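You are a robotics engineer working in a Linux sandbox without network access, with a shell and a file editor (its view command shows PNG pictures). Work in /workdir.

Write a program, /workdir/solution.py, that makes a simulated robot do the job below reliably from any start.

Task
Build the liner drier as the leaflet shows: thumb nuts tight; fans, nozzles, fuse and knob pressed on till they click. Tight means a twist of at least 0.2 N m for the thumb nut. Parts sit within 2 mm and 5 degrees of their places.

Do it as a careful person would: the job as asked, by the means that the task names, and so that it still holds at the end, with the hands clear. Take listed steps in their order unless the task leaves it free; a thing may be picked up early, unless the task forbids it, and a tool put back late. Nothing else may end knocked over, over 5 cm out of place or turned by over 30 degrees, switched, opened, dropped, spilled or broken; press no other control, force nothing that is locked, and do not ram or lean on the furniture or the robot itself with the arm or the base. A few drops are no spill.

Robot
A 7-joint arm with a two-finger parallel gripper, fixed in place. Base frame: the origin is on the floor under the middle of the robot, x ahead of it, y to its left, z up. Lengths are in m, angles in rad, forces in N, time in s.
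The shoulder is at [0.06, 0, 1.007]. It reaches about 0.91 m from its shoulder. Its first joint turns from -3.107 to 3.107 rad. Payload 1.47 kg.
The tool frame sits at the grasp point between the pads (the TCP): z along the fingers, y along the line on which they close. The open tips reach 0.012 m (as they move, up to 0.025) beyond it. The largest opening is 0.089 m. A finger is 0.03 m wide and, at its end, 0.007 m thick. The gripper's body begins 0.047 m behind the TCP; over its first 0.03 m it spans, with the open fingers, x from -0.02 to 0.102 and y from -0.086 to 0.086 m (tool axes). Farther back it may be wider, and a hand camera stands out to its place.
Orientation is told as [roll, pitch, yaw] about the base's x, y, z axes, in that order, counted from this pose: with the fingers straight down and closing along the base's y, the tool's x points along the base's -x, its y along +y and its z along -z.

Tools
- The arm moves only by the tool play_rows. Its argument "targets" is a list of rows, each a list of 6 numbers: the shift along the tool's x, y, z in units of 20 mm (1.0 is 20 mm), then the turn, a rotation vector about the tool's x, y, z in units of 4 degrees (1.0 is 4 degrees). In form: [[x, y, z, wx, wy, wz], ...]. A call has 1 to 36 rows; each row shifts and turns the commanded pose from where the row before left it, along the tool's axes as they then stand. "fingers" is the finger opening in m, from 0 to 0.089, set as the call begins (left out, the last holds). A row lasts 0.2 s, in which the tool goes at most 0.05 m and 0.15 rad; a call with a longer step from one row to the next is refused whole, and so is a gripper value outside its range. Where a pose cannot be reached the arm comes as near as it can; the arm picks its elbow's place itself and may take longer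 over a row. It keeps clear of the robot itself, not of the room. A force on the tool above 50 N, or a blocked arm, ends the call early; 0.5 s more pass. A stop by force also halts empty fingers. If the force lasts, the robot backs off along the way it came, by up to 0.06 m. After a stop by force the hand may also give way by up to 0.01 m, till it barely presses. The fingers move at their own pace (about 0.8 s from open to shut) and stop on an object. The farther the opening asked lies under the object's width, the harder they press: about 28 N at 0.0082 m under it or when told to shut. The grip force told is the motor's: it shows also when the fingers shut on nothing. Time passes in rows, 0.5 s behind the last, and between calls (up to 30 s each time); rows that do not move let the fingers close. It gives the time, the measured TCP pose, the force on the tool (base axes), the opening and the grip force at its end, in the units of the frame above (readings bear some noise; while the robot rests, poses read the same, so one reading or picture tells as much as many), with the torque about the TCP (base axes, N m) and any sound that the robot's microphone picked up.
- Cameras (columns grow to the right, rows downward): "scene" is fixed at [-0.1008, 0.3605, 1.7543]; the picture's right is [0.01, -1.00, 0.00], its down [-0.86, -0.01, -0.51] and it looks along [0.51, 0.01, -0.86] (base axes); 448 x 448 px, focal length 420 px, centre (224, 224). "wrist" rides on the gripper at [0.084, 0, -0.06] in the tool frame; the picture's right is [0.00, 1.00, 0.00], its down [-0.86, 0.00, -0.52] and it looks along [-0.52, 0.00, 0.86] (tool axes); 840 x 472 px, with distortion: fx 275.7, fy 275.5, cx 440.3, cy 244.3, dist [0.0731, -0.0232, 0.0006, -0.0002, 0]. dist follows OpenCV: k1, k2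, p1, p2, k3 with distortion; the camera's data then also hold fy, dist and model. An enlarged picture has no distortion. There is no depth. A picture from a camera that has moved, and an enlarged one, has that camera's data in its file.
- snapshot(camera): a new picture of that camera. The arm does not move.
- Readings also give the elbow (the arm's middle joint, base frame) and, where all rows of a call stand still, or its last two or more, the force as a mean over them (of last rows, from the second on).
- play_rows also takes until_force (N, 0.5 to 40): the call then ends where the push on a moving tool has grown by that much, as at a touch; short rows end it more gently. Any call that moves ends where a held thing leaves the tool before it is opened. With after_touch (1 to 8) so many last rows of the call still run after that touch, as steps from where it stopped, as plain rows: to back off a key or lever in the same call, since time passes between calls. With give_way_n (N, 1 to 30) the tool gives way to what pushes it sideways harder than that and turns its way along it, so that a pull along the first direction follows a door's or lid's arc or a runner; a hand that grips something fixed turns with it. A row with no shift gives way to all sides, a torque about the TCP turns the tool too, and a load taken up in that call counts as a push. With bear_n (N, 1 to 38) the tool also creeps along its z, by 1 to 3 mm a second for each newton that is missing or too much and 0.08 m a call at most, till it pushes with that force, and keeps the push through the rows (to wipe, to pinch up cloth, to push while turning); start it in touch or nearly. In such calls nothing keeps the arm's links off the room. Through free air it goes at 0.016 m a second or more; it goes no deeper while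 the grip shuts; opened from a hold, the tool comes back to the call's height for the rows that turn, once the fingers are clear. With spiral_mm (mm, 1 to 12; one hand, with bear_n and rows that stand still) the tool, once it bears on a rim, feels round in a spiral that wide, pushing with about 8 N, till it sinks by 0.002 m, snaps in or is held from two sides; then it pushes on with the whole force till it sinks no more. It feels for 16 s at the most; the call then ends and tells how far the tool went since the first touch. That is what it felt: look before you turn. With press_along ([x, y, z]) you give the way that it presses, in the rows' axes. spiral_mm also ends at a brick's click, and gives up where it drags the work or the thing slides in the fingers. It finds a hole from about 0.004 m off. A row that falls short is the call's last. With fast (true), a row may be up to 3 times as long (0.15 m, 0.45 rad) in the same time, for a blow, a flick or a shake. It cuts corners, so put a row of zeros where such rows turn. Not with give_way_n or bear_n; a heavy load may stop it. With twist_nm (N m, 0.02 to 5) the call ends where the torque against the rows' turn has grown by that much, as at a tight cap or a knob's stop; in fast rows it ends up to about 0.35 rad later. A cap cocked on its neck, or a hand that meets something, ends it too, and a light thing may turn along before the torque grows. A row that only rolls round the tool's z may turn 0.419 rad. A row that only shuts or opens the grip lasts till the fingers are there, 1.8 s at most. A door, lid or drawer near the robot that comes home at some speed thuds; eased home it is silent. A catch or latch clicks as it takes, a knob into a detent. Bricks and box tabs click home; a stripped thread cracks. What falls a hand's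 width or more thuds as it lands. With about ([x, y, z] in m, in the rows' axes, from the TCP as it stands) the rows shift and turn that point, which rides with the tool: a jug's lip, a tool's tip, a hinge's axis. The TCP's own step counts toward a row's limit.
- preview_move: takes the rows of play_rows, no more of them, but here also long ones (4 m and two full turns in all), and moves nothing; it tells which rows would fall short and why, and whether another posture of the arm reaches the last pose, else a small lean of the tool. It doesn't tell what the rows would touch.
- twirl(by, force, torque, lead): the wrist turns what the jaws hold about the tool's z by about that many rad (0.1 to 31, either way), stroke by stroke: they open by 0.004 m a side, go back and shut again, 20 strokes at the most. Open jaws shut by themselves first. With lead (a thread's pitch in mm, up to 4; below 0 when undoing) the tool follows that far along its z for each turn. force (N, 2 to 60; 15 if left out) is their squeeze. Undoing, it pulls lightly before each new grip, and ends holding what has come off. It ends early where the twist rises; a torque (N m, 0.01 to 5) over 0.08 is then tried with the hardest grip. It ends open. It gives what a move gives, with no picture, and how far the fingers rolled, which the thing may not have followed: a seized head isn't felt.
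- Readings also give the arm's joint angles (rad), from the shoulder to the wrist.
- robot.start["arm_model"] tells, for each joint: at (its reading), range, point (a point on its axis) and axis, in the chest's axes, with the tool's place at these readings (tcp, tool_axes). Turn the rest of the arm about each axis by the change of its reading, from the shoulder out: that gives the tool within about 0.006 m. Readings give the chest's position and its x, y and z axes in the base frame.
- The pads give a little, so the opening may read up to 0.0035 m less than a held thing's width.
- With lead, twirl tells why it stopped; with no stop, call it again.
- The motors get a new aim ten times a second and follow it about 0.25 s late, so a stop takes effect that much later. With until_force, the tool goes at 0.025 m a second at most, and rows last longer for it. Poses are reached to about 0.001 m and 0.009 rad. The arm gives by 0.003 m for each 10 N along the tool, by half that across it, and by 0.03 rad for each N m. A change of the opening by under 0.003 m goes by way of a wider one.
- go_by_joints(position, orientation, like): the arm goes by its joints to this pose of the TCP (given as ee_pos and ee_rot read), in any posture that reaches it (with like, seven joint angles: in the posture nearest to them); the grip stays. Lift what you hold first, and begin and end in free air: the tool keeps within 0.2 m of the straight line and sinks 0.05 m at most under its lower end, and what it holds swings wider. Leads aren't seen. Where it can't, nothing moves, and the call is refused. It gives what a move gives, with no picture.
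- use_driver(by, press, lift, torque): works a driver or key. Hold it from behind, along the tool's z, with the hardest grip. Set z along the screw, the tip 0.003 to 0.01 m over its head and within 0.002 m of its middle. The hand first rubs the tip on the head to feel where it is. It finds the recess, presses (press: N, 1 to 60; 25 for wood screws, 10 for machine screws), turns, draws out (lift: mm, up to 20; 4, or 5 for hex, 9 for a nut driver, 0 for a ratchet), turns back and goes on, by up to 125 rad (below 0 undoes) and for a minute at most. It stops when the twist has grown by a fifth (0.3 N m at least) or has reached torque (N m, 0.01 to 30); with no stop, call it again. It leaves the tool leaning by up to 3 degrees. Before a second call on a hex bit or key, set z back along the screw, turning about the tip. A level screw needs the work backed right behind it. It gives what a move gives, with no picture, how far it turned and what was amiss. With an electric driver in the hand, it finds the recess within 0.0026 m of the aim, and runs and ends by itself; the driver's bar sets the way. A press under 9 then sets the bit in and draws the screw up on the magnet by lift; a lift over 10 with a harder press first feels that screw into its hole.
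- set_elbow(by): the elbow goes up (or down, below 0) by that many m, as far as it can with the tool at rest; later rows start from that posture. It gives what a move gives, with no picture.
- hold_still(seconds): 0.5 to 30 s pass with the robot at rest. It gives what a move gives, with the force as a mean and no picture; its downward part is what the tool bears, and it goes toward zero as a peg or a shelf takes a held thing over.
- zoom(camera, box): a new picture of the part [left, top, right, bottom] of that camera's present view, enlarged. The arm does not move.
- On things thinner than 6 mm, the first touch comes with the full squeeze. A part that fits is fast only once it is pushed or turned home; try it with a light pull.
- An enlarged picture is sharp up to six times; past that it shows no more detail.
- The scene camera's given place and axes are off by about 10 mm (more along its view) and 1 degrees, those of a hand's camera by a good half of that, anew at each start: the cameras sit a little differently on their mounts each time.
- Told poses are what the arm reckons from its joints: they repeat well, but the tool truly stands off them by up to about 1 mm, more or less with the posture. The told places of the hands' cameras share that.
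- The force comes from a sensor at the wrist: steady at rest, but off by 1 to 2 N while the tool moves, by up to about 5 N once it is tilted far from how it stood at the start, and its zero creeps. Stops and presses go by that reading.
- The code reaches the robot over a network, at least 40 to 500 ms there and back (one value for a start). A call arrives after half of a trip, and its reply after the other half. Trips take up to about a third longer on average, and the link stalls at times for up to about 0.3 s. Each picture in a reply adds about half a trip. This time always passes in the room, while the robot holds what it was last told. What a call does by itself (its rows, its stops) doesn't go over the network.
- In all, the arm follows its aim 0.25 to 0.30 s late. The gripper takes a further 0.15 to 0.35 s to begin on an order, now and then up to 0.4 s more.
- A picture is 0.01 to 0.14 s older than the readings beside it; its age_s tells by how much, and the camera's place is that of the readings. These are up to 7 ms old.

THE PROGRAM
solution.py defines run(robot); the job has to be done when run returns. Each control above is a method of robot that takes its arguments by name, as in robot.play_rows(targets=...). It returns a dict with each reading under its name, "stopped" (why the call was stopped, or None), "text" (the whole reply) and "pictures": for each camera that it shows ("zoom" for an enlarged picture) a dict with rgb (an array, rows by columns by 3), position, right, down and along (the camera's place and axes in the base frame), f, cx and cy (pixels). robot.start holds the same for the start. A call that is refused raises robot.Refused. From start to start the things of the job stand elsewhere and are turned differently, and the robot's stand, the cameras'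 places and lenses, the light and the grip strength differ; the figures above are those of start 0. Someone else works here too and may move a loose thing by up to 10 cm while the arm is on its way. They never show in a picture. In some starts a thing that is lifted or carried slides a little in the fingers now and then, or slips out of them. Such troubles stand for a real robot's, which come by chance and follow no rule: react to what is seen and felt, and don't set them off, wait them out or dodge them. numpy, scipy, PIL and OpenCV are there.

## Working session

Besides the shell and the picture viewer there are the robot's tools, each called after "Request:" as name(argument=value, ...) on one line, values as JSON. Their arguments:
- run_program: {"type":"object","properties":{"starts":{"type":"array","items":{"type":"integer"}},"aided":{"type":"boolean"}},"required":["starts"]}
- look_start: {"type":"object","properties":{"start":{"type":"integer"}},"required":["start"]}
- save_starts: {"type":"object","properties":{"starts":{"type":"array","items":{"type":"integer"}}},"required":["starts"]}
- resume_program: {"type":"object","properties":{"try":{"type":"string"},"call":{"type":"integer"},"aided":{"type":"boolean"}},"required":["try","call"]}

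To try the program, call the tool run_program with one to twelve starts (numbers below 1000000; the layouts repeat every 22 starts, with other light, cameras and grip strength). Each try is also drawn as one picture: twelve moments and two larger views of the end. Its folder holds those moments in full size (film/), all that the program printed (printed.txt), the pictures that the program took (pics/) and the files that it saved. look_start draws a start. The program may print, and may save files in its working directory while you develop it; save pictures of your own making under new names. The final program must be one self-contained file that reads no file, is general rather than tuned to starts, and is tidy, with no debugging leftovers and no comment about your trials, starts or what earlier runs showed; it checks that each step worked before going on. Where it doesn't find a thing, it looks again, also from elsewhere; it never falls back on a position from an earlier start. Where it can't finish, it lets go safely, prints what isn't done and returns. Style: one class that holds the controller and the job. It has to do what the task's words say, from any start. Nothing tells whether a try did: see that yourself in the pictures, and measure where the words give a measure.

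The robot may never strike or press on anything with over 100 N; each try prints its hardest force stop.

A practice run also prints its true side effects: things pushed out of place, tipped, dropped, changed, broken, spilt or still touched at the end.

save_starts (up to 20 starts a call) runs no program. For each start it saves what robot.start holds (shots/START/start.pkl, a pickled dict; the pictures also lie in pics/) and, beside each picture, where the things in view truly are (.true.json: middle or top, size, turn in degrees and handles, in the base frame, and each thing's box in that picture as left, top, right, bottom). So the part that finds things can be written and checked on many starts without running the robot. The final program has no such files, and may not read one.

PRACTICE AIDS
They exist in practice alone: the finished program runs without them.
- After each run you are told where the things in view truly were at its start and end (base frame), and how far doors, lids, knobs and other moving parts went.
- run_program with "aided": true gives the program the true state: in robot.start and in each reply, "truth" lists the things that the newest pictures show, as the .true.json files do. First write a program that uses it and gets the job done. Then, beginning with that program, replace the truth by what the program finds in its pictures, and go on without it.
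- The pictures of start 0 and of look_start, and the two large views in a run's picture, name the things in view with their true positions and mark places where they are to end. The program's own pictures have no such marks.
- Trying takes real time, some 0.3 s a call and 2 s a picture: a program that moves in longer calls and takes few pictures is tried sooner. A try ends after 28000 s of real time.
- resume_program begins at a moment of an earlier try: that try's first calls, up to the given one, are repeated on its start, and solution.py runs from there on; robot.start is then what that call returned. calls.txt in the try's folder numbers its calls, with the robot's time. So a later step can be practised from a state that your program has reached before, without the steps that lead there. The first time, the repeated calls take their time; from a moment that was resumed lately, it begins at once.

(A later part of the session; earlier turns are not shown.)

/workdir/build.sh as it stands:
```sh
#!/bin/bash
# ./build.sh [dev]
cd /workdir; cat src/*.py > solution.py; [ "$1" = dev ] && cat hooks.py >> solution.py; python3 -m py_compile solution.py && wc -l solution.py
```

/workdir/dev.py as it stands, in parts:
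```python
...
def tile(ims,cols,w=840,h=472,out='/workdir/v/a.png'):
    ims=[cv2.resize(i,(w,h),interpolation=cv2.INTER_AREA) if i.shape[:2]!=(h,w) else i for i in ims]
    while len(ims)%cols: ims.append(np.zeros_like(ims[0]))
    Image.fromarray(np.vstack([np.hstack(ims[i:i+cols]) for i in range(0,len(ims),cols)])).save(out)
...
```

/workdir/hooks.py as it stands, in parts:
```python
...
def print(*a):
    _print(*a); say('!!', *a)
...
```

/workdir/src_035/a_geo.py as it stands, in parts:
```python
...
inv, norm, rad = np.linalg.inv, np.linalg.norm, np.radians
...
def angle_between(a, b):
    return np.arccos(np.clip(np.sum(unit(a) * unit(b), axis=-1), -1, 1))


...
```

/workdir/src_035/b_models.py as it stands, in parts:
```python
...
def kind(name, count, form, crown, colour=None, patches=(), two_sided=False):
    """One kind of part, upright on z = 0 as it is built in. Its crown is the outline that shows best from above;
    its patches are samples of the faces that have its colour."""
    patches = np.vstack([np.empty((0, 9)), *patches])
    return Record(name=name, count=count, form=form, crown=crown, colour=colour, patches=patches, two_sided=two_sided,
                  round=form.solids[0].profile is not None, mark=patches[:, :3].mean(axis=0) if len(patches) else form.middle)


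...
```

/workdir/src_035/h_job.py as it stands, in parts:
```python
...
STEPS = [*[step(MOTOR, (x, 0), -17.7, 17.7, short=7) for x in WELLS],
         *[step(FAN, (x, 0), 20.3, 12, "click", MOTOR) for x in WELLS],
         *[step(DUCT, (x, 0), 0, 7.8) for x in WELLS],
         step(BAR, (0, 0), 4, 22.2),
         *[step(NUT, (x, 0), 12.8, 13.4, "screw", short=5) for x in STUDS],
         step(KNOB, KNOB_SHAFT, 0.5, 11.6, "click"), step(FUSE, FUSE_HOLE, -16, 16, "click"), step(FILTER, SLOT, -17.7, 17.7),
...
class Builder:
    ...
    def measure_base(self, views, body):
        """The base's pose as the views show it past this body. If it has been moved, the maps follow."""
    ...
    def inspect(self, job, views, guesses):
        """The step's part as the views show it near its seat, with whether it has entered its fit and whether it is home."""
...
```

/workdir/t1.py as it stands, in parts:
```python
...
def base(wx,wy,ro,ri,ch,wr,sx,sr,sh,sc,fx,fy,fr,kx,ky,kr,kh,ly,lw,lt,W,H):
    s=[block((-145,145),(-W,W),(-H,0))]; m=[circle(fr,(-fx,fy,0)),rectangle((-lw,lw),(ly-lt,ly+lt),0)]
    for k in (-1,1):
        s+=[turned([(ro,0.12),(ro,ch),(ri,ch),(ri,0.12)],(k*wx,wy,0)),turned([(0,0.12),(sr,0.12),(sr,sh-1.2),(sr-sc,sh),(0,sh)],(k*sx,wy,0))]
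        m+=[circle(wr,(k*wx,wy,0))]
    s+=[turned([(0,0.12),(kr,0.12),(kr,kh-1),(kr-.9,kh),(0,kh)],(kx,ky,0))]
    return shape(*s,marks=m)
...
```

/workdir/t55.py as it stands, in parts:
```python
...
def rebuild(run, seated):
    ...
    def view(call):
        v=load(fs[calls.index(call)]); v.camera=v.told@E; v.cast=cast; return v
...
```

Request:
run_program(starts=[88,84,73,76,81,85,89,74])

```text
start 88: the program ran to its end; ended at 1303 s after 519 calls; force stops 0; side effects: none; picture: runs/035_start88/film.png
truly, at the start (base frame, m): liner drier base middle [0.502, 0.361, 0.775], turned -45.0 degrees; fan motor middle [0.284, 0.557, 0.773], turned -26.0 degrees; air duct middle [0.299, 0.677, 0.781], turned -131.0 degrees; heater barrel middle [0.356, 0.601, 0.766], turned -26.0 degrees; fan motor middle [0.923, 0.138, 0.754], turned 89.0 degrees; air duct middle [0.769, 0.196, 0.781], turned -45.0 degrees; heater barrel middle [0.772, -0.069, 0.758], turned -72.0 degrees; clamp bar middle [0.716, 0.02, 0.752], turned 36.0 degrees; air filter middle [0.179, 0.503, 0.754], turned -43.0 degrees; fan middle [0.448, 0.175, 0.748], turned -93.0 degrees; nozzle middle [0.29, 0.384, 0.779], turned 124.0 degrees; thumb nut middle [0.642, 0.397, 0.746], turned -116.0 degrees; fan middle [0.349, 0.269, 0.748], turned 9.0 degrees; nozzle middle [0.906, 0.039, 0.763], turned -42.0 degrees; thumb nut middle [0.658, 0.075, 0.754], turned -67.0 degrees; timer knob middle [0.481, 0.105, 0.748], turned 173.0 degrees
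truly, at the end (base frame, m): liner drier base middle [0.502, 0.361, 0.775], turned -45.0 degrees; air duct middle [0.432, 0.431, 0.818], turned -150.0 degrees; heater barrel middle [0.431, 0.431, 0.861], turned -35.0 degrees; air duct middle [0.573, 0.29, 0.818], turned -27.0 degrees; heater barrel middle [0.572, 0.29, 0.861], turned -38.0 degrees; clamp bar middle [0.502, 0.361, 0.793], turned -45.0 degrees; air filter middle [0.545, 0.403, 0.788], turned 135.0 degrees; nozzle middle [0.431, 0.43, 0.906], turned 126.0 degrees; thumb nut middle [0.52, 0.342, 0.804], turned -152.0 degrees; nozzle middle [0.572, 0.29, 0.906], turned 76.0 degrees; thumb nut middle [0.484, 0.379, 0.804], turned -44.0 degrees; timer knob middle [0.486, 0.295, 0.794], turned -157.0 degrees; fuse carrier middle [0.436, 0.344, 0.784], turned 113.0 degrees
All parts of the liner drier are in place.

start 84: the program ran to its end; ended at 1046 s after 456 calls; force stops 0; side effects: none; picture: runs/035_start84/film.png
truly, at the start (base frame, m): liner drier base middle [0.473, 0.317, 0.775], turned -42.0 degrees; fan motor middle [0.059, 0.456, 0.765], turned -119.0 degrees; air duct middle [0.356, 0.51, 0.781], turned -63.0 degrees; heater barrel middle [0.281, 0.453, 0.766], turned -83.0 degrees; fan motor middle [0.802, -0.021, 0.765], turned -20.0 degrees; air duct middle [0.733, 0.161, 0.781], turned -45.0 degrees; heater barrel middle [0.611, 0.03, 0.766], turned -118.0 degrees; clamp bar middle [0.64, 0.176, 0.752], turned 52.0 degrees; air filter middle [0.186, 0.488, 0.754], turned -45.0 degrees; fan middle [0.17, 0.371, 0.748], turned 29.0 degrees; nozzle middle [0.208, 0.647, 0.782], turned -22.0 degrees; thumb nut middle [0.301, 0.271, 0.746], turned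 112.0 degrees; fan middle [0.728, -0.032, 0.754], turned 150.0 degrees; nozzle middle [0.833, 0.058, 0.779], turned 3.0 degrees; thumb nut middle [0.703, 0.259, 0.752], turned -150.0 degrees; timer knob middle [0.543, -0.028, 0.748], turned 0.0 degrees
truly, at the end (base frame, m): liner drier base middle [0.473, 0.317, 0.775], turned -42.0 degrees; air duct middle [0.399, 0.384, 0.818], turned -66.0 degrees; heater barrel middle [0.399, 0.384, 0.861], turned -92.0 degrees; air duct middle [0.547, 0.251, 0.818], turned -32.0 degrees; heater barrel middle [0.547, 0.251, 0.861], turned -98.0 degrees; clamp bar middle [0.473, 0.317, 0.793], turned -42.0 degrees; air filter middle [0.514, 0.362, 0.788], turned -42.0 degrees; nozzle middle [0.399, 0.384, 0.906], turned -54.0 degrees; thumb nut middle [0.454, 0.335, 0.804], turned 111.0 degrees; nozzle middle [0.547, 0.251, 0.907], turned 44.0 degrees; thumb nut middle [0.492, 0.3, 0.804], turned -92.0 degrees; timer knob middle [0.461, 0.251, 0.794], turned 45.0 degrees; fuse carrier middle [0.408, 0.297, 0.784], turned -64.0 degrees; spindle thumb nut middle [0.764, 0.339, 0.849], turned -45.0 degrees
All parts of the liner drier are in place.

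start 73: the program ran to its end; ended at 1263 s after 518 calls; force stops 0; side effects: none; picture: runs/035_start73/film.png
truly, at the start (base frame, m): liner drier base middle [0.468, 0.409, 0.775], turned -42.0 degrees; fan motor middle [0.578, 0.491, 0.765], turned -1.0 degrees; air duct middle [0.309, 0.549, 0.781], turned -96.0 degrees; heater barrel middle [0.209, 0.591, 0.766], turned 144.0 degrees; fan motor middle [0.757, 0.306, 0.754], turned -40.0 degrees; air duct middle [0.422, 0.2, 0.773], turned 25.0 degrees; heater barrel middle [0.689, 0.206, 0.766], turned 105.0 degrees; clamp bar middle [0.718, 0.057, 0.752], turned -65.0 degrees; air filter middle [0.15, 0.551, 0.754], turned -49.0 degrees; fan middle [0.259, 0.356, 0.748], turned 110.0 degrees; nozzle middle [0.257, 0.759, 0.782], turned -166.0 degrees; thumb nut middle [0.403, 0.624, 0.752], turned 56.0 degrees; fan middle [0.639, 0.279, 0.756], turned -127.0 degrees; nozzle middle [0.822, 0.145, 0.782], turned 40.0 degrees; thumb nut middle [0.671, 0.352, 0.752], turned -135.0 degrees; timer knob middle [0.646, 0.008, 0.756], turned 75.0 degrees
truly, at the end (base frame, m): liner drier base middle [0.468, 0.409, 0.775], turned -42.0 degrees; air duct middle [0.542, 0.343, 0.818], turned -136.0 degrees; heater barrel middle [0.542, 0.342, 0.861], turned 109.0 degrees; air duct middle [0.394, 0.477, 0.818], turned 44.0 degrees; heater barrel middle [0.394, 0.477, 0.861], turned 150.0 degrees; clamp bar middle [0.467, 0.409, 0.793], turned -42.0 degrees; air filter middle [0.508, 0.454, 0.788], turned -42.0 degrees; nozzle middle [0.541, 0.342, 0.907], turned 162.0 degrees; thumb nut middle [0.487, 0.392, 0.804], turned 152.0 degrees; nozzle middle [0.393, 0.476, 0.906],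 turned 89.0 degrees; thumb nut middle [0.449, 0.427, 0.804], turned -7.0 degrees; timer knob middle [0.455, 0.343, 0.794], turned 126.0 degrees; fuse carrier middle [0.403, 0.39, 0.784], turned 65.0 degrees
All parts of the liner drier are in place.

start 76: the program ran to its end; ended at 1181 s after 506 calls; force stops 0; side effects: none; picture: runs/035_start76/film.png
truly, at the start (base frame, m): liner drier base middle [0.544, 0.311, 0.775], turned -42.0 degrees; fan motor middle [0.401, 0.612, 0.773], turned 178.0 degrees; air duct middle [0.363, 0.271, 0.773], turned 174.0 degrees; heater barrel middle [0.327, 0.541, 0.766], turned 9.0 degrees; fan motor middle [0.781, 0.027, 0.773], turned -50.0 degrees; air duct middle [0.804, 0.161, 0.781], turned -45.0 degrees; heater barrel middle [0.722, 0.132, 0.766], turned -144.0 degrees; clamp bar middle [0.73, 0.303, 0.749], turned 144.0 degrees; air filter middle [0.224, 0.472, 0.754], turned -45.0 degrees; fan middle [0.148, 0.498, 0.756], turned -126.0 degrees; nozzle middle [0.333, 0.68, 0.782], turned -51.0 degrees; thumb nut middle [0.257, 0.344, 0.746], turned 5.0 degrees; fan middle [0.497, 0.12, 0.748], turned 17.0 degrees; nozzle middle [0.923, 0.113, 0.779], turned -61.0 degrees; thumb nut middle [0.691, -0.098, 0.746], turned 71.0 degrees; timer knob middle [0.691, 0.059, 0.756], turned -48.0 degrees
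truly, at the end (base frame, m): 
knob: the part has slipped out of the fingers
All parts of the liner drier are in place.

start 81: the program ran to its end; ended at 1419 s after 560 calls; force stops 0; side effects: none; picture: runs/035_start81/film.png
truly, at the start (base frame, m): liner drier base middle [0.537, 0.255, 0.775], turned -45.0 degrees; fan motor middle [0.513, 0.114, 0.765], turned -16.0 degrees; air duct middle [0.402, 0.569, 0.779], turned -49.0 degrees; heater barrel middle [0.371, 0.423, 0.766], turned -10.0 degrees; fan motor middle [0.844, 0.004, 0.773], turned -114.0 degrees; air duct middle [0.696, 0.331, 0.773], turned -172.0 degrees; heater barrel middle [0.6, -0.072, 0.758], turned -44.0 degrees; clamp bar middle [0.87, 0.085, 0.752], turned -64.0 degrees; air filter middle [0.224, 0.401, 0.754], turned -45.0 degrees; fan middle [0.336, 0.616, 0.756], turned 83.0 degrees; nozzle middle [0.274, 0.494, 0.782], turned 89.0 degrees; thumb nut middle [0.463, 0.446, 0.754], turned 99.0 degrees; fan middle [0.776, 0.028, 0.756], turned 93.0 degrees; nozzle middle [0.917, -0.112, 0.774], turned 17.0 degrees; thumb nut middle [0.718, -0.064, 0.754], turned -167.0 degrees; timer knob middle [0.542, 0.046, 0.748], turned -158.0 degrees
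truly, at the end (base frame, m): liner drier base middle [0.537, 0.254, 0.775], turned -45.0 degrees; air duct middle [0.608, 0.184, 0.818], turned 116.0 degrees; heater barrel middle [0.467, 0.325, 0.861], turned -14.0 degrees; air duct middle [0.467, 0.326, 0.818], turned -160.0 degrees; heater barrel middle [0.608, 0.184, 0.861], turned 147.0 degrees; clamp bar middle [0.537, 0.254, 0.793], turned -45.0 degrees; air filter middle [0.58, 0.298, 0.788], turned -45.0 degrees; nozzle middle [0.468, 0.325, 0.906], turned 97.0 degrees; thumb nut middle [0.556, 0.236, 0.804], turned 27.0 degrees; nozzle middle [0.608, 0.184, 0.906], turned -82.0 degrees; thumb nut middle [0.519, 0.273, 0.804], turned -166.0 degrees; timer knob middle [0.521, 0.189, 0.794], turned -101.0 degrees; fuse carrier middle [0.472, 0.238, 0.784], turned -71.0 degrees; green parts board middle [0.308, 0.456, 0.749], turned -45.0 degrees
heater barrel: the part has slipped out of the fingers
heater barrel: the part has slipped out of the fingers
nozzle: the part has slipped out of the fingers
All parts of the liner drier are in place.

start 85: the program ran to its end; ended at 1333 s after 511 calls; force stops 0; side effects: none; picture: runs/035_start85/film.png
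truly, at the start (base frame, m): liner drier base middle [0.373, 0.354, 0.775], turned 44.0 degrees; fan motor middle [0.307, 0.509, 0.773], turned 88.0 degrees; air duct middle [0.214, 0.6, 0.781], turned -39.0 degrees; heater barrel middle [0.024, 0.544, 0.763], turned 36.0 degrees; fan motor middle [0.697, 0.185, 0.773], turned -117.0 degrees; air duct middle [0.633, 0.237, 0.781], turned 140.0 degrees; heater barrel middle [0.457, 0.075, 0.762], turned 32.0 degrees; clamp bar middle [0.627, 0.016, 0.752], turned 13.0 degrees; air filter middle [0.118, 0.507, 0.754], turned -45.0 degrees; fan middle [0.233, 0.478, 0.756], turned 114.0 degrees; nozzle middle [0.155, 0.672, 0.782], turned 74.0 degrees; thumb nut middle [0.199, 0.343, 0.746], turned 149.0 degrees; fan middle [0.579, 0.462, 0.748], turned -36.0 degrees; nozzle middle [0.885, 0.162, 0.763], turned -22.0 degrees; thumb nut middle [0.794, 0.022, 0.746], turned 60.0 degrees; timer knob middle [0.501, 0.225, 0.748], turned -81.0 degrees
truly, at the end (base frame, m): liner drier base middle [0.373, 0.354, 0.775], turned 44.0 degrees; air duct middle [0.301, 0.285, 0.818], turned -62.0 degrees; heater barrel middle [0.301, 0.285, 0.861], turned -34.0 degrees; air duct middle [0.445, 0.423, 0.818], turned 160.0 degrees; heater barrel middle [0.444, 0.423, 0.861], turned 49.0 degrees; clamp bar middle [0.373, 0.354, 0.793], turned 44.0 degrees; air filter middle [0.332, 0.398, 0.788], turned 44.0 degrees; nozzle middle [0.301, 0.285, 0.906], turned 49.0 degrees; thumb nut middle [0.354, 0.336, 0.804], turned 54.0 degrees; fan middle [0.445, 0.423, 0.813], turned -30.0 degrees; nozzle middle [0.444, 0.423, 0.906], turned -113.0 degrees; thumb nut middle [0.392, 0.372, 0.804], turned 85.0 degrees; timer knob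 middle [0.438, 0.337, 0.794], turned -76.0 degrees; fuse carrier middle [0.388, 0.288, 0.784], turned -35.0 degrees; green parts board middle [0.202, 0.562, 0.749], turned -45.0 degrees
All parts of the liner drier are in place.

start 89: the program ran to its end; ended at 1083 s after 487 calls; force stops 0; side effects: none; picture: runs/035_start89/film.png
truly, at the start (base frame, m): liner drier base middle [0.361, 0.361, 0.775], turned -45.0 degrees; fan motor middle [0.154, 0.314, 0.765], turned 99.0 degrees; air duct middle [0.106, 0.638, 0.781], turned -132.0 degrees; heater barrel middle [0.159, 0.471, 0.766], turned 170.0 degrees; fan motor middle [0.54, 0.328, 0.754], turned -129.0 degrees; air duct middle [0.497, 0.436, 0.773], turned 78.0 degrees; heater barrel middle [0.587, 0.095, 0.766], turned -121.0 degrees; clamp bar middle [0.498, 0.0, 0.752], turned -176.0 degrees; air filter middle [0.05, 0.508, 0.754], turned -43.0 degrees; fan middle [0.317, 0.207, 0.748], turned -31.0 degrees; nozzle middle [0.138, 0.712, 0.782], turned -48.0 degrees; thumb nut middle [0.205, 0.675, 0.754], turned -37.0 degrees; fan middle [0.356, 0.146, 0.748], turned 178.0 degrees; nozzle middle [0.653, -0.028, 0.774], turned 13.0 degrees; thumb nut middle [0.229, 0.261, 0.746], turned -41.0 degrees; timer knob middle [0.73, 0.111, 0.753], turned 48.0 degrees
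truly, at the end (base frame, m): liner drier base middle [0.36, 0.361, 0.775], turned -45.0 degrees; air duct middle [0.431, 0.291, 0.818], turned 179.0 degrees; heater barrel middle [0.431, 0.291, 0.861], turned 135.0 degrees; air duct middle [0.289, 0.432, 0.818], turned 85.0 degrees; heater barrel middle [0.289, 0.432, 0.861], turned -79.0 degrees; clamp bar middle [0.36, 0.36, 0.793], turned -45.0 degrees; air filter middle [0.403, 0.403, 0.788], turned 135.0 degrees; nozzle middle [0.43, 0.29, 0.906], turned -88.0 degrees; thumb nut middle [0.342, 0.379, 0.804], turned -98.0 degrees; nozzle middle [0.289, 0.432, 0.906], turned 73.0 degrees; thumb nut middle [0.379, 0.342, 0.804], turned -35.0 degrees; timer knob middle [0.344, 0.295, 0.794], turned 8.0 degrees; fuse carrier middle [0.294, 0.344, 0.784], turned 93.0 degrees; spindle thumb nut middle [0.658, 0.375, 0.849], turned -45.0 degrees; clamp flange middle [0.658, 0.375, 0.837], turned -45.0 degrees; new pad middle [0.658, 0.375, 0.82], turned -45.0 degrees
heater barrel: the fingers didn't close on the part
All parts of the liner drier are in place.

start 74: the program ran to its end; ended at 1234 s after 498 calls; force stops 0; side effects: none; picture: runs/035_start74/film.png
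truly, at the start (base frame, m): liner drier base middle [0.445, 0.247, 0.775], turned 35.0 degrees; fan motor middle [0.17, 0.272, 0.765], turned 160.0 degrees; air duct middle [0.319, 0.564, 0.781], turned 90.0 degrees; heater barrel middle [0.286, 0.409, 0.766], turned -33.0 degrees; fan motor middle [0.497, 0.027, 0.765], turned -28.0 degrees; air duct middle [0.605, -0.086, 0.781], turned -47.0 degrees; heater barrel middle [0.618, 0.1, 0.763], turned -30.0 degrees; clamp bar middle [0.825, -0.211, 0.744], turned 112.0 degrees; air filter middle [0.189, 0.366, 0.754], turned -45.0 degrees; fan middle [0.407, 0.445, 0.756], turned 26.0 degrees; nozzle middle [0.245, 0.308, 0.782], turned -52.0 degrees; thumb nut middle [0.215, 0.232, 0.746], turned 84.0 degrees; fan middle [0.632, -0.174, 0.748], turned 9.0 degrees; nozzle middle [0.864, 0.003, 0.782], turned 95.0 degrees; thumb nut middle [0.756, -0.039, 0.754], turned 65.0 degrees; timer knob middle [0.535, -0.069, 0.748], turned 50.0 degrees
truly, at the end (base frame, m): liner drier base middle [0.445, 0.247, 0.775], turned 35.0 degrees; air duct middle [0.527, 0.304, 0.818], turned 43.0 degrees; heater barrel middle [0.365, 0.189, 0.861], turned -56.0 degrees; air duct middle [0.364, 0.189, 0.818], turned -1.0 degrees; heater barrel middle [0.526, 0.304, 0.861], turned -24.0 degrees; clamp bar middle [0.446, 0.247, 0.793], turned -144.0 degrees; air filter middle [0.41, 0.296, 0.788], turned 35.0 degrees; nozzle middle [0.364, 0.189, 0.906], turned -81.0 degrees; thumb nut middle [0.466, 0.262, 0.804], turned 80.0 degrees; fan middle [0.527, 0.305, 0.813], turned -19.0 degrees; nozzle middle [0.526, 0.304, 0.906], turned 115.0 degrees; thumb nut middle [0.424, 0.232, 0.804], turned 58.0 degrees; timer knob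 middle [0.507, 0.22, 0.794], turned 43.0 degrees; fuse carrier middle [0.45, 0.179, 0.784], turned 160.0 degrees; green parts board middle [0.272, 0.421, 0.749], turned -45.0 degrees; liner drier leaflet middle [0.521, 0.585, 0.873], turned -45.0 degrees
All parts of the liner drier are in place.
```

```bash
cd /workdir && cat src/*.py | cmp - solution.py && cmp solution.py runs/035_start76/solution.py && ls runs/035_start76/film && cat runs/035_start76/printed.txt
```

```text
00_0s.png
01_25s.png
02_78s.png
03_114s.png
04_145s.png
05_182s.png
06_238s.png
07_339s.png
08_429s.png
09_793s.png
10_980s.png
11_1181s.png
knob: the part has slipped out of the fingers
All parts of the liner drier are in place.
```

View /workdir/runs/035_start76/film.png

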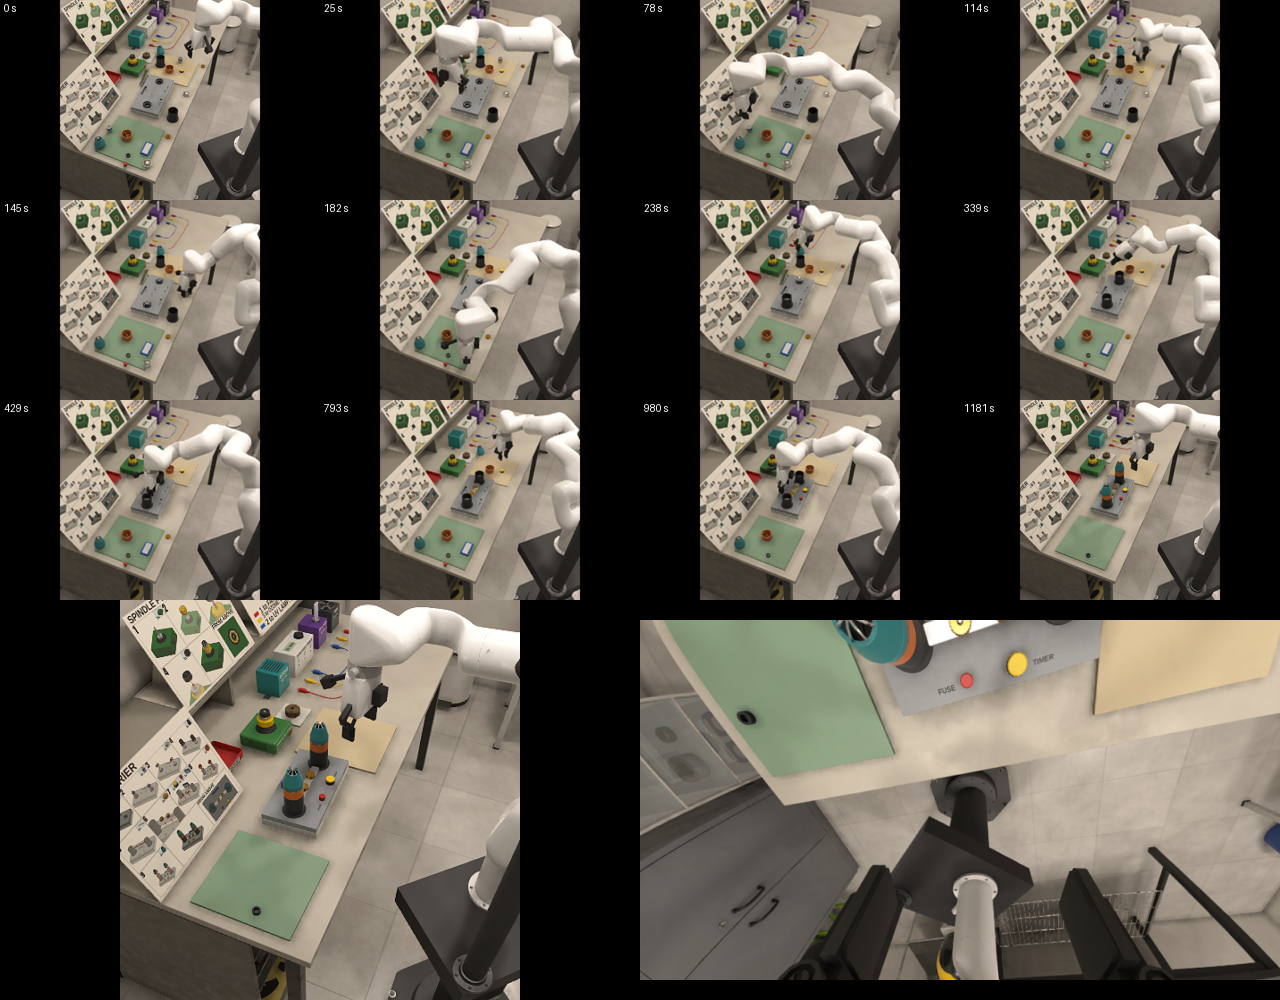

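Request:
run_program(starts=[64,65,69,70,82,77,90,75])

```text
start 64: the program ran to its end; ended at 1261 s after 471 calls; force stops 0; side effects: none; picture: runs/036_start64/film.png
truly, at the start (base frame, m): liner drier base middle [0.494, 0.273, 0.775], turned -40.0 degrees; fan motor middle [0.408, 0.088, 0.765], turned 173.0 degrees; air duct middle [0.424, 0.487, 0.778], turned 138.0 degrees; heater barrel middle [0.268, 0.443, 0.766], turned -46.0 degrees; fan motor middle [0.455, 0.053, 0.765], turned -91.0 degrees; air duct middle [0.58, -0.022, 0.781], turned -30.0 degrees; heater barrel middle [0.796, 0.098, 0.764], turned 126.0 degrees; clamp bar middle [0.711, -0.104, 0.752], turned -136.0 degrees; air filter middle [0.153, 0.401, 0.754], turned -45.0 degrees; fan middle [0.079, 0.47, 0.756], turned 99.0 degrees; nozzle middle [0.188, 0.286, 0.779], turned 99.0 degrees; thumb nut middle [0.066, 0.395, 0.746], turned 94.0 degrees; fan middle [0.311, 0.194, 0.748], turned -100.0 degrees; nozzle middle [0.675, 0.046, 0.782], turned -70.0 degrees; thumb nut middle [0.723, -0.173, 0.746], turned -53.0 degrees; timer knob middle [0.715, -0.023, 0.756], turned -11.0 degrees
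truly, at the end (base frame, m): liner drier base middle [0.494, 0.272, 0.775], turned -40.0 degrees; air duct middle [0.571, 0.207, 0.818], turned -23.0 degrees; heater barrel middle [0.418, 0.337, 0.861], turned -70.0 degrees; air duct middle [0.418, 0.337, 0.818], turned 21.0 degrees; heater barrel middle [0.57, 0.207, 0.861], turned 110.0 degrees; clamp bar middle [0.494, 0.271, 0.793], turned 140.0 degrees; air filter middle [0.533, 0.317, 0.788], turned 140.0 degrees; nozzle middle [0.57, 0.207, 0.906], turned 61.0 degrees; thumb nut middle [0.514, 0.255, 0.804], turned 95.0 degrees; nozzle middle [0.418, 0.336, 0.907], turned -31.0 degrees; thumb nut middle [0.474, 0.288, 0.804], turned -27.0 degrees; timer knob middle [0.483, 0.205, 0.794], turned 47.0 degrees; fuse carrier middle [0.43, 0.25, 0.784], turned 110.0 degrees; spindle thumb nut middle [0.764, 0.269, 0.849], turned -45.0 degrees; clamp flange middle [0.764, 0.269, 0.837], turned -45.0 degrees; new pad middle [0.764, 0.269, 0.82], turned -45.0 degrees
All parts of the liner drier are in place.

start 65: the program ran to its end; ended at 1084 s after 509 calls; force stops 0; side effects: none; picture: runs/036_start65/film.png
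truly, at the start (base frame, m): liner drier base middle [0.361, 0.431, 0.775], turned -45.0 degrees; fan motor middle [0.373, 0.592, 0.765], turned 81.0 degrees; air duct middle [0.196, 0.743, 0.781], turned 72.0 degrees; heater barrel middle [0.177, 0.555, 0.766], turned -104.0 degrees; fan motor middle [0.578, 0.325, 0.773], turned -142.0 degrees; air duct middle [0.502, 0.492, 0.773], turned 64.0 degrees; heater barrel middle [0.696, 0.269, 0.764], turned -71.0 degrees; clamp bar middle [0.412, 0.17, 0.752], turned -84.0 degrees; air filter middle [0.034, 0.576, 0.754], turned -49.0 degrees; fan middle [0.315, 0.257, 0.748], turned -81.0 degrees; nozzle middle [-0.01, 0.645, 0.782], turned -60.0 degrees; thumb nut middle [0.213, 0.389, 0.746], turned 95.0 degrees; fan middle [0.495, 0.038, 0.748], turned -161.0 degrees; nozzle middle [0.55, 0.093, 0.782], turned 64.0 degrees; thumb nut middle [0.607, 0.152, 0.754], turned 149.0 degrees; timer knob middle [0.528, 0.198, 0.756], turned -47.0 degrees
truly, at the end (base frame, m): liner drier base middle [0.36, 0.431, 0.775], turned -45.0 degrees; air duct middle [0.431, 0.361, 0.818], turned 41.0 degrees; heater barrel middle [0.289, 0.502, 0.861], turned -114.0 degrees; air duct middle [0.29, 0.502, 0.818], turned 81.0 degrees; heater barrel middle [0.431, 0.361, 0.861], turned -29.0 degrees; clamp bar middle [0.36, 0.432, 0.793], turned -45.0 degrees; air filter middle [0.403, 0.474, 0.788], turned -45.0 degrees; nozzle middle [0.43, 0.361, 0.906], turned -105.0 degrees; thumb nut middle [0.379, 0.413, 0.804], turned 56.0 degrees; nozzle middle [0.289, 0.502, 0.906], turned 121.0 degrees; thumb nut middle [0.342, 0.45, 0.804], turned 172.0 degrees; timer knob middle [0.344, 0.365, 0.794], turned -27.0 degrees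; fuse carrier middle [0.295, 0.415, 0.784], turned -148.0 degrees; spindle thumb nut middle [0.658, 0.445, 0.849], turned -45.0 degrees; clamp flange middle [0.658, 0.445, 0.837], turned -45.0 degrees
fuse: the fingers didn't close on the part
All parts of the liner drier are in place.

start 69: the program ran to its end; ended at 1002 s after 454 calls; force stops 0; side effects: none; picture: runs/036_start69/film.png
truly, at the start (base frame, m): liner drier base middle [0.431, 0.361, 0.775], turned -45.0 degrees; fan motor middle [0.211, 0.761, 0.765], turned 146.0 degrees; air duct middle [0.267, 0.627, 0.781], turned -45.0 degrees; heater barrel middle [0.154, 0.614, 0.766], turned 31.0 degrees; fan motor middle [0.529, 0.066, 0.773], turned 104.0 degrees; air duct middle [0.68, 0.039, 0.781], turned 45.0 degrees; heater barrel middle [0.501, 0.153, 0.766], turned -14.0 degrees; clamp bar middle [0.529, -0.02, 0.744], turned -38.0 degrees; air filter middle [0.118, 0.507, 0.754], turned -45.0 degrees; fan middle [0.236, 0.31, 0.748], turned -141.0 degrees; nozzle middle [0.015, 0.466, 0.774], turned -73.0 degrees; thumb nut middle [0.472, 0.483, 0.746], turned -31.0 degrees; fan middle [0.339, 0.261, 0.748], turned -122.0 degrees; nozzle middle [0.788, 0.086, 0.779], turned -33.0 degrees; thumb nut middle [0.611, 0.35, 0.746], turned -28.0 degrees; timer knob middle [0.383, 0.174, 0.748], turned 119.0 degrees
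truly, at the end (base frame, m): 
All parts of the liner drier are in place.

start 70: the program ran to its end; ended at 1069 s after 477 calls; force stops 0; side effects: none; picture: runs/036_start70/film.png
truly, at the start (base frame, m): liner drier base middle [0.442, 0.356, 0.775], turned -44.0 degrees; fan motor middle [0.248, 0.445, 0.773], turned 130.0 degrees; air duct middle [0.251, 0.614, 0.781], turned -47.0 degrees; heater barrel middle [0.262, 0.324, 0.758], turned 132.0 degrees; fan motor middle [0.805, -0.004, 0.765], turned -160.0 degrees; air duct middle [0.644, -0.006, 0.781], turned 64.0 degrees; heater barrel middle [0.636, 0.139, 0.766], turned -44.0 degrees; clamp bar middle [0.375, 0.199, 0.744], turned 163.0 degrees; air filter middle [0.099, 0.5, 0.754], turned -47.0 degrees; fan middle [0.217, 0.386, 0.751], turned -31.0 degrees; nozzle middle [0.2, 0.734, 0.779], turned -19.0 degrees; thumb nut middle [0.388, 0.599, 0.746], turned 174.0 degrees; fan middle [0.584, 0.208, 0.756], turned -97.0 degrees; nozzle middle [0.566, 0.048, 0.782], turned 168.0 degrees; thumb nut middle [0.511, 0.099, 0.754], turned -176.0 degrees; timer knob middle [0.72, 0.197, 0.756], turned 139.0 degrees
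truly, at the end (base frame, m): liner drier base middle [0.442, 0.356, 0.775], turned -44.0 degrees; air duct middle [0.514, 0.287, 0.818], turned -89.0 degrees; heater barrel middle [0.514, 0.287, 0.861], turned 104.0 degrees; air duct middle [0.37, 0.425, 0.818], turned 123.0 degrees; heater barrel middle [0.371, 0.424, 0.861], turned 4.0 degrees; clamp bar middle [0.442, 0.356, 0.793], turned 136.0 degrees; air filter middle [0.484, 0.399, 0.788], turned 136.0 degrees; nozzle middle [0.513, 0.287, 0.906], turned -98.0 degrees; thumb nut middle [0.461, 0.338, 0.804], turned -18.0 degrees; nozzle middle [0.371, 0.424, 0.906], turned -141.0 degrees; thumb nut middle [0.423, 0.374, 0.804], turned -176.0 degrees; timer knob middle [0.427, 0.29, 0.794], turned 174.0 degrees; fuse carrier middle [0.376, 0.338, 0.784], turned 12.0 degrees; spindle thumb nut middle [0.728, 0.375, 0.849], turned -45.0 degrees; clamp flange middle [0.728, 0.375, 0.837], turned -45.0 degrees
All parts of the liner drier are in place.

start 82: the program ran to its end; ended at 1161 s after 483 calls; force stops 0; side effects: none; picture: runs/036_start82/film.png
truly, at the start (base frame, m): liner drier base middle [0.537, 0.325, 0.775], turned -45.0 degrees; fan motor middle [0.434, 0.16, 0.765], turned 165.0 degrees; air duct middle [0.34, 0.295, 0.773], turned 41.0 degrees; heater barrel middle [0.372, 0.491, 0.766], turned 128.0 degrees; fan motor middle [0.729, 0.308, 0.765], turned -50.0 degrees; air duct middle [0.742, 0.166, 0.781], turned 169.0 degrees; heater barrel middle [0.577, 0.051, 0.763], turned -164.0 degrees; clamp bar middle [0.843, -0.064, 0.749], turned -72.0 degrees; air filter middle [0.224, 0.472, 0.754], turned -45.0 degrees; fan middle [0.587, 0.467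, 0.748], turned -40.0 degrees; nozzle middle [0.387, 0.634, 0.782], turned -5.0 degrees; thumb nut middle [0.719, 0.394, 0.746], turned 74.0 degrees; fan middle [0.496, 0.132, 0.748], turned 119.0 degrees; nozzle middle [0.901, 0.057, 0.779], turned 50.0 degrees; thumb nut middle [0.736, -0.129, 0.746], turned 119.0 degrees; timer knob middle [0.718, 0.013, 0.756], turned -67.0 degrees
truly, at the end (base frame, m): liner drier base middle [0.537, 0.325, 0.775], turned -45.0 degrees; air duct middle [0.467, 0.396, 0.818], turned 40.0 degrees; heater barrel middle [0.467, 0.396, 0.861], turned 115.0 degrees; air duct middle [0.609, 0.255, 0.818], turned -177.0 degrees; heater barrel middle [0.608, 0.256, 0.861], turned -151.0 degrees; clamp bar middle [0.538, 0.325, 0.793], turned 135.0 degrees; air filter middle [0.58, 0.368, 0.788], turned 135.0 degrees; nozzle middle [0.467, 0.395, 0.906], turned -42.0 degrees; thumb nut middle [0.556, 0.307, 0.804], turned 60.0 degrees; nozzle middle [0.608, 0.255, 0.906], turned -34.0 degrees; thumb nut middle [0.519, 0.344, 0.804], turned 83.0 degrees; timer knob middle [0.521, 0.259, 0.794], turned -21.0 degrees; fuse carrier middle [0.472, 0.309, 0.784], turned -83.0 degrees
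All parts of the liner drier are in place.

start 77: the program ran to its end; ended at 1073 s after 481 calls; force stops 0; side effects: none; picture: runs/036_start77/film.png
truly, at the start (base frame, m): liner drier base middle [0.536, 0.033, 0.775], turned 18.0 degrees; fan motor middle [0.358, 0.258, 0.765], turned 149.0 degrees; air duct middle [0.626, 0.343, 0.781], turned -89.0 degrees; heater barrel middle [0.532, 0.342, 0.766], turned -89.0 degrees; fan motor middle [0.376, -0.302, 0.765], turned -51.0 degrees; air duct middle [0.571, -0.239, 0.781], turned -68.0 degrees; heater barrel middle [0.469, -0.321, 0.766], turned -67.0 degrees; clamp bar middle [0.419, -0.173, 0.752], turned -117.0 degrees; air filter middle [0.436, 0.361, 0.754], turned -89.0 degrees; fan middle [0.448, 0.493, 0.748], turned -63.0 degrees; nozzle middle [0.593, 0.43, 0.782], turned -89.0 degrees; thumb nut middle [0.7, 0.391, 0.746], turned -137.0 degrees; fan middle [0.558, -0.467, 0.748], turned -34.0 degrees; nozzle middle [0.635, -0.395, 0.779], turned 71.0 degrees; thumb nut middle [0.679, -0.171, 0.752], turned 162.0 degrees; timer knob middle [0.454, -0.418, 0.748], turned -115.0 degrees
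truly, at the end (base frame, m): liner drier base middle [0.536, 0.033, 0.775], turned 18.0 degrees; air duct middle [0.442, 0.002, 0.818], turned -118.0 degrees; heater barrel middle [0.631, 0.065, 0.861], turned -115.0 degrees; air duct middle [0.631, 0.065, 0.818], turned -28.0 degrees; heater barrel middle [0.442, 0.001, 0.861], turned -29.0 degrees; clamp bar middle [0.536, 0.033, 0.793], turned -162.0 degrees; air filter middle [0.518, 0.09, 0.788], turned -162.0 degrees; fan middle [0.631, 0.064, 0.813], turned -149.0 degrees; nozzle middle [0.442, 0.001, 0.907], turned -132.0 degrees; thumb nut middle [0.512, 0.025, 0.804], turned 93.0 degrees; nozzle middle [0.63, 0.065, 0.906], turned 155.0 degrees; thumb nut middle [0.561, 0.041, 0.804], turned -101.0 degrees; timer knob middle [0.588, -0.011, 0.794], turned -146.0 degrees; fuse carrier middle [0.521, -0.033, 0.784], turned 174.0 degrees; spindle thumb nut middle [0.78, -0.15, 0.849], turned -90.0 degrees; clamp flange middle [0.78, -0.15, 0.837], turned -90.0 degrees
All parts of the liner drier are in place.

start 90: the program ran to its end; ended at 1162 s after 492 calls; force stops 0; side effects: none; picture: runs/036_start90/film.png
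truly, at the start (base frame, m): liner drier base middle [0.396, 0.272, 0.775], turned -116.0 degrees; fan motor middle [0.338, 0.465, 0.773], turned 154.0 degrees; air duct middle [0.251, 0.422, 0.781], turned 60.0 degrees; heater barrel middle [0.116, 0.339, 0.758], turned 20.0 degrees; fan motor middle [0.653, 0.256, 0.768], turned -122.0 degrees; air duct middle [0.537, 0.137, 0.781], turned 75.0 degrees; heater barrel middle [0.707, 0.102, 0.766], turned 81.0 degrees; clamp bar middle [0.59, 0.034, 0.752], turned 25.0 degrees; air filter middle [0.118, 0.436, 0.754], turned -45.0 degrees; fan middle [0.02, 0.423, 0.748], turned 56.0 degrees; nozzle middle [0.17, 0.63, 0.782], turned 22.0 degrees; thumb nut middle [0.057, 0.503, 0.754], turned -34.0 degrees; fan middle [0.593, -0.086, 0.756], turned 176.0 degrees; nozzle middle [0.708, -0.166, 0.774], turned -169.0 degrees; thumb nut middle [0.789, -0.053, 0.746], turned -114.0 degrees; timer knob middle [0.454, 0.069, 0.753], turned -31.0 degrees
truly, at the end (base frame, m): 
filter: the fingers didn't close on the part
heater barrel: the part has slipped out of the fingers
All parts of the liner drier are in place.

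start 75: the program ran to its end; ended at 1135 s after 477 calls; force stops 0; side effects: none; picture: runs/036_start75/film.png
truly, at the start (base frame, m): liner drier base middle [0.364, 0.378, 0.775], turned -44.0 degrees; fan motor middle [-0.03, 0.491, 0.765], turned 10.0 degrees; air duct middle [0.251, 0.623, 0.781], turned -15.0 degrees; heater barrel middle [0.007, 0.584, 0.766], turned -57.0 degrees; fan motor middle [0.558, 0.149, 0.773], turned -74.0 degrees; air duct middle [0.581, 0.247, 0.781], turned 40.0 degrees; heater barrel middle [0.494, 0.45, 0.758], turned -163.0 degrees; clamp bar middle [0.324, 0.144, 0.744], turned -64.0 degrees; air filter middle [0.073, 0.525, 0.754], turned -41.0 degrees; fan middle [0.269, 0.295, 0.748], turned 156.0 degrees; nozzle middle [0.144, 0.717, 0.782], turned -19.0 degrees; thumb nut middle [0.014, 0.432, 0.746], turned -90.0 degrees; fan middle [0.14, 0.329, 0.748], turned 56.0 degrees; nozzle middle [0.515, 0.023, 0.782], turned 7.0 degrees; thumb nut middle [0.57, 0.069, 0.754], turned 39.0 degrees; timer knob middle [0.653, 0.091, 0.756], turned 123.0 degrees
truly, at the end (base frame, m): liner drier base middle [0.364, 0.378, 0.775], turned -44.0 degrees; air duct middle [0.436, 0.308, 0.818], turned -57.0 degrees; heater barrel middle [0.292, 0.447, 0.861], turned -82.0 degrees; air duct middle [0.292, 0.447, 0.818], turned 85.0 degrees; heater barrel middle [0.436, 0.308, 0.861], turned -169.0 degrees; clamp bar middle [0.364, 0.378, 0.793], turned 137.0 degrees; air filter middle [0.406, 0.421, 0.788], turned 136.0 degrees; nozzle middle [0.436, 0.308, 0.906], turned -58.0 degrees; thumb nut middle [0.383, 0.36, 0.804], turned -138.0 degrees; nozzle middle [0.293, 0.446, 0.906], turned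 75.0 degrees; thumb nut middle [0.345, 0.396, 0.804], turned 70.0 degrees; timer knob middle [0.349, 0.312, 0.794], turned 154.0 degrees; fuse carrier middle [0.299, 0.36, 0.784], turned -173.0 degrees; spindle thumb nut middle [0.658, 0.375, 0.849], turned -45.0 degrees; clamp flange middle [0.658, 0.375, 0.837], turned -45.0 degrees; new pad middle [0.658, 0.375, 0.82], turned -45.0 degrees
heater barrel: the part has slipped out of the fingers
All parts of the liner drier are in place.
```

```bash
cd /workdir && cat > t61.py <<'EOF'
from t55 import *
ims=[]
for run in ('035_start76','036_start69','036_start90'):
    b=rebuild(run,16); V=[b.view(c) for c in b.zooms[-2:]]
    out=[]
    for job in STEPS[4:]:
        s=b.inspect(job,V,[job.seat]); base=b.measure_base(V,(job.kind.form,b.site.base@job.seat))
        e=inv(base@job.seat)@s.pose
        out.append('%s %.1fmm %.1f° s%.2f'%(job.kind.name[:6],norm(e[:3,3])*1e3,np.degrees(angle_between(e[:3,2],Z)),s.share))
    print(run,'; '.join(out))
    ims+=[v.rgb for v in V]
tile(ims,2,700,394)
EOF
python3 t61.py
```

```text
035_start76 duct 1.2mm 0.3° s0.71; duct 1.4mm 0.4° s0.66; clamp  0.8mm 0.1° s0.91; thumb  0.4mm 2.6° s0.42; thumb  0.6mm 1.6° s0.60; knob 0.2mm 1.0° s0.67; fuse 0.8mm 0.6° s0.77; filter 1.5mm 2.8° s0.69; heater 1.2mm 2.2° s0.58; heater 1.3mm 1.5° s0.62; nozzle 1.2mm 1.5° s0.64; nozzle 0.6mm 0.7° s0.66
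036_start69 duct 1.2mm 0.5° s0.64; duct 0.3mm 0.6° s0.65; clamp  0.4mm 0.7° s0.82; thumb  0.6mm 2.2° s0.56; thumb  0.6mm 1.6° s0.55; knob 1.8mm 4.2° s0.67; fuse 0.2mm 0.5° s0.61; filter 0.9mm 1.7° s0.68; heater 1.1mm 1.3° s0.48; heater 1.0mm 1.2° s0.56; nozzle 1.4mm 0.9° s0.51; nozzle 0.7mm 0.3° s0.58
036_start90 duct 1.6mm 0.4° s0.81; duct 1.3mm 0.8° s0.75; clamp  1.9mm 2.4° s0.83; thumb  1.1mm 2.7° s0.56; thumb  1.2mm 2.0° s0.59; knob 0.3mm 2.5° s0.59; fuse 1.9mm 0.9° s0.74; filter 0.8mm 0.6° s0.57; heater 1.6mm 2.2° s0.56; heater 2.0mm 4.7° s0.56; nozzle 2.3mm 2.4° s0.63; nozzle 0.7mm 1.7° s0.61
```

View /workdir/v/a.png

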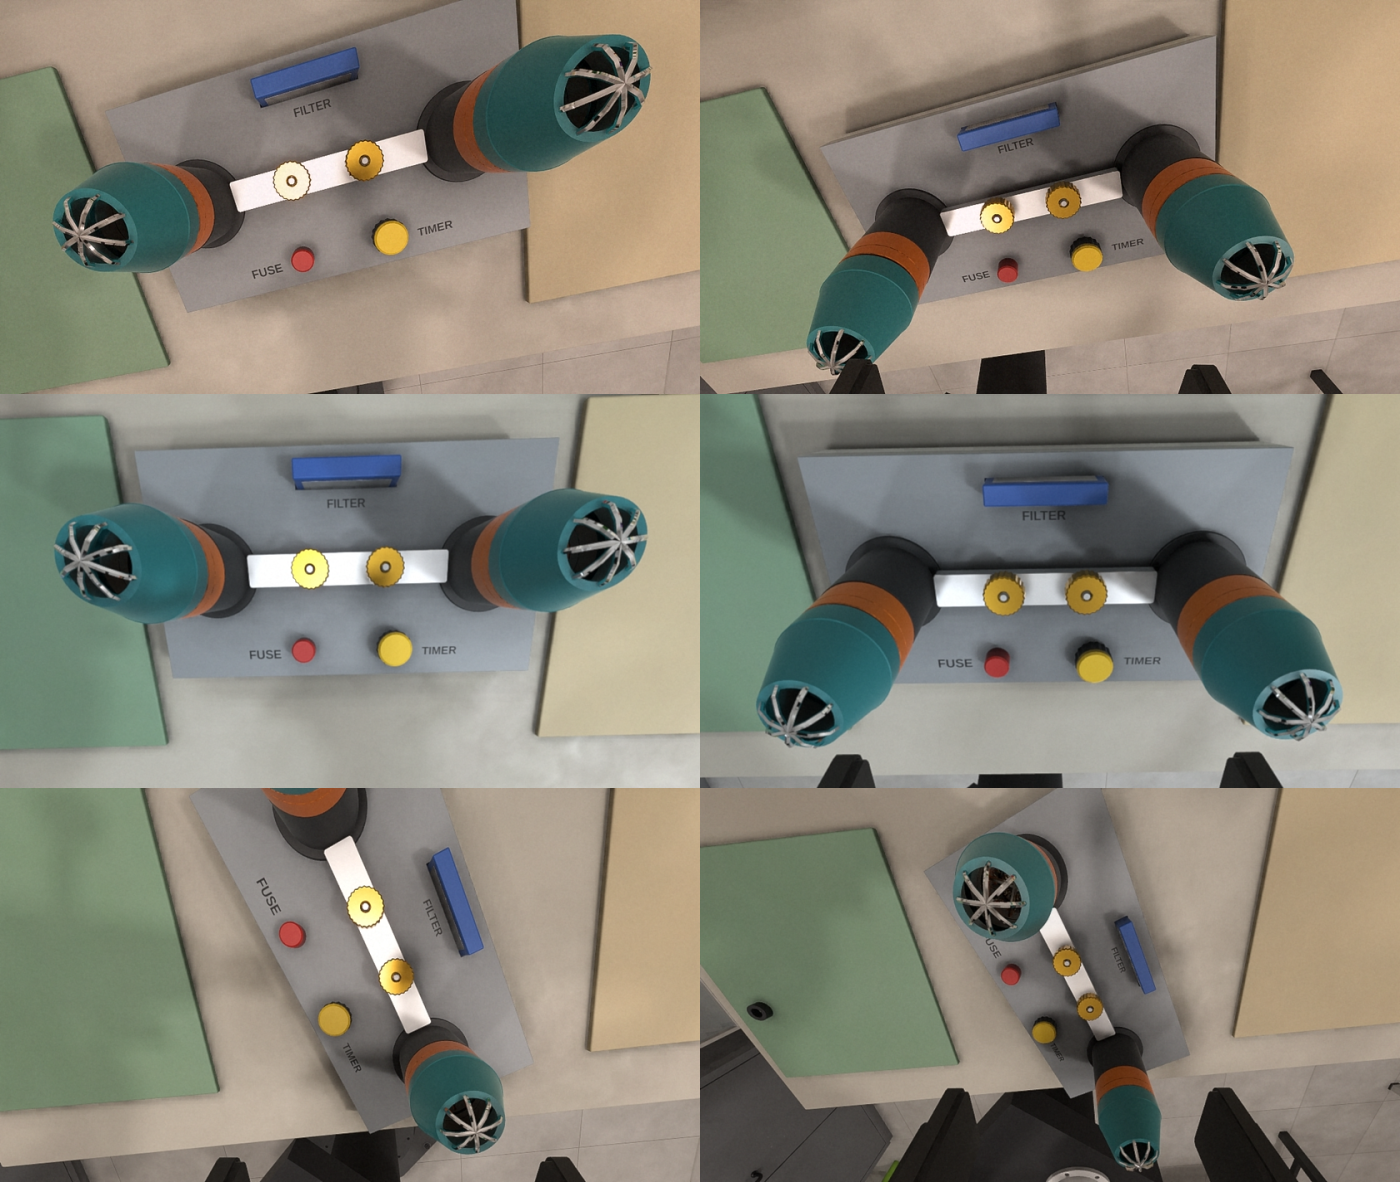

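```bash
cd /workdir && cp solution.py final_035.py && for r in 036_start90 036_start69 035_start76; do tail -4 runs/$r/calls.txt | tr '\n' ';'; echo; done; cat > solution.py <<'EOF'
def run(robot):
    robot.snapshot(camera="wrist")
EOF
```

```text
489 1156.9 s zoom;490 1159.3 s play_rows;491 1159.5 s zoom;492 1161.7 s go_by_joints;
451 996.8 s zoom;452 999.1 s play_rows;453 999.1 s zoom;454 1001.6 s go_by_joints;
503 1176.2 s zoom;504 1178.5 s play_rows;505 1178.6 s zoom;506 1181.2 s go_by_joints;
```

Request:
resume_program(try="036_start90", call=491)

```text
start 90: the program ran to its end; ended at 1160 s after 1 calls; force stops 0; side effects: none; picture: runs/037_start90/film.png
truly, at the start (base frame, m): liner drier base middle [0.396, 0.272, 0.775], turned -116.0 degrees; fan motor middle [0.338, 0.465, 0.773], turned 154.0 degrees; air duct middle [0.251, 0.422, 0.781], turned 60.0 degrees; heater barrel middle [0.116, 0.339, 0.758], turned 20.0 degrees; fan motor middle [0.653, 0.256, 0.768], turned -122.0 degrees; air duct middle [0.537, 0.137, 0.781], turned 75.0 degrees; heater barrel middle [0.707, 0.102, 0.766], turned 81.0 degrees; clamp bar middle [0.59, 0.034, 0.752], turned 25.0 degrees; air filter middle [0.118, 0.436, 0.754], turned -45.0 degrees; fan middle [0.02, 0.423, 0.748], turned 56.0 degrees; nozzle middle [0.17, 0.63, 0.782], turned 22.0 degrees; thumb nut middle [0.057, 0.503, 0.754], turned -34.0 degrees; fan middle [0.593, -0.086, 0.756], turned 176.0 degrees; nozzle middle [0.708, -0.166, 0.774], turned -169.0 degrees; thumb nut middle [0.789, -0.053, 0.746], turned -114.0 degrees; timer knob middle [0.454, 0.069, 0.753], turned -31.0 degrees
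truly, at the end (base frame, m):
```

```bash
cd /workdir && cat > solution.py <<'EOF'
import numpy as np
def run(robot):
    seen = {}
    for camera in ("wrist", "scene"):
        for t in robot.snapshot(camera=camera).get("truth") or []:
            c = t.get("centre")
            if c is not None:
                seen[(t["name"], tuple(np.round(c, 3)))] = t
    for (name, _), t in seen.items():
        print(name, np.round(np.array(t["centre"]) * 1000, 2).tolist(), {k: v for k, v in t.items() if k in ("tilt", "turn", "yaw")})
    print(next(iter(seen.values()), None))
EOF
```

```text
(no output)
```

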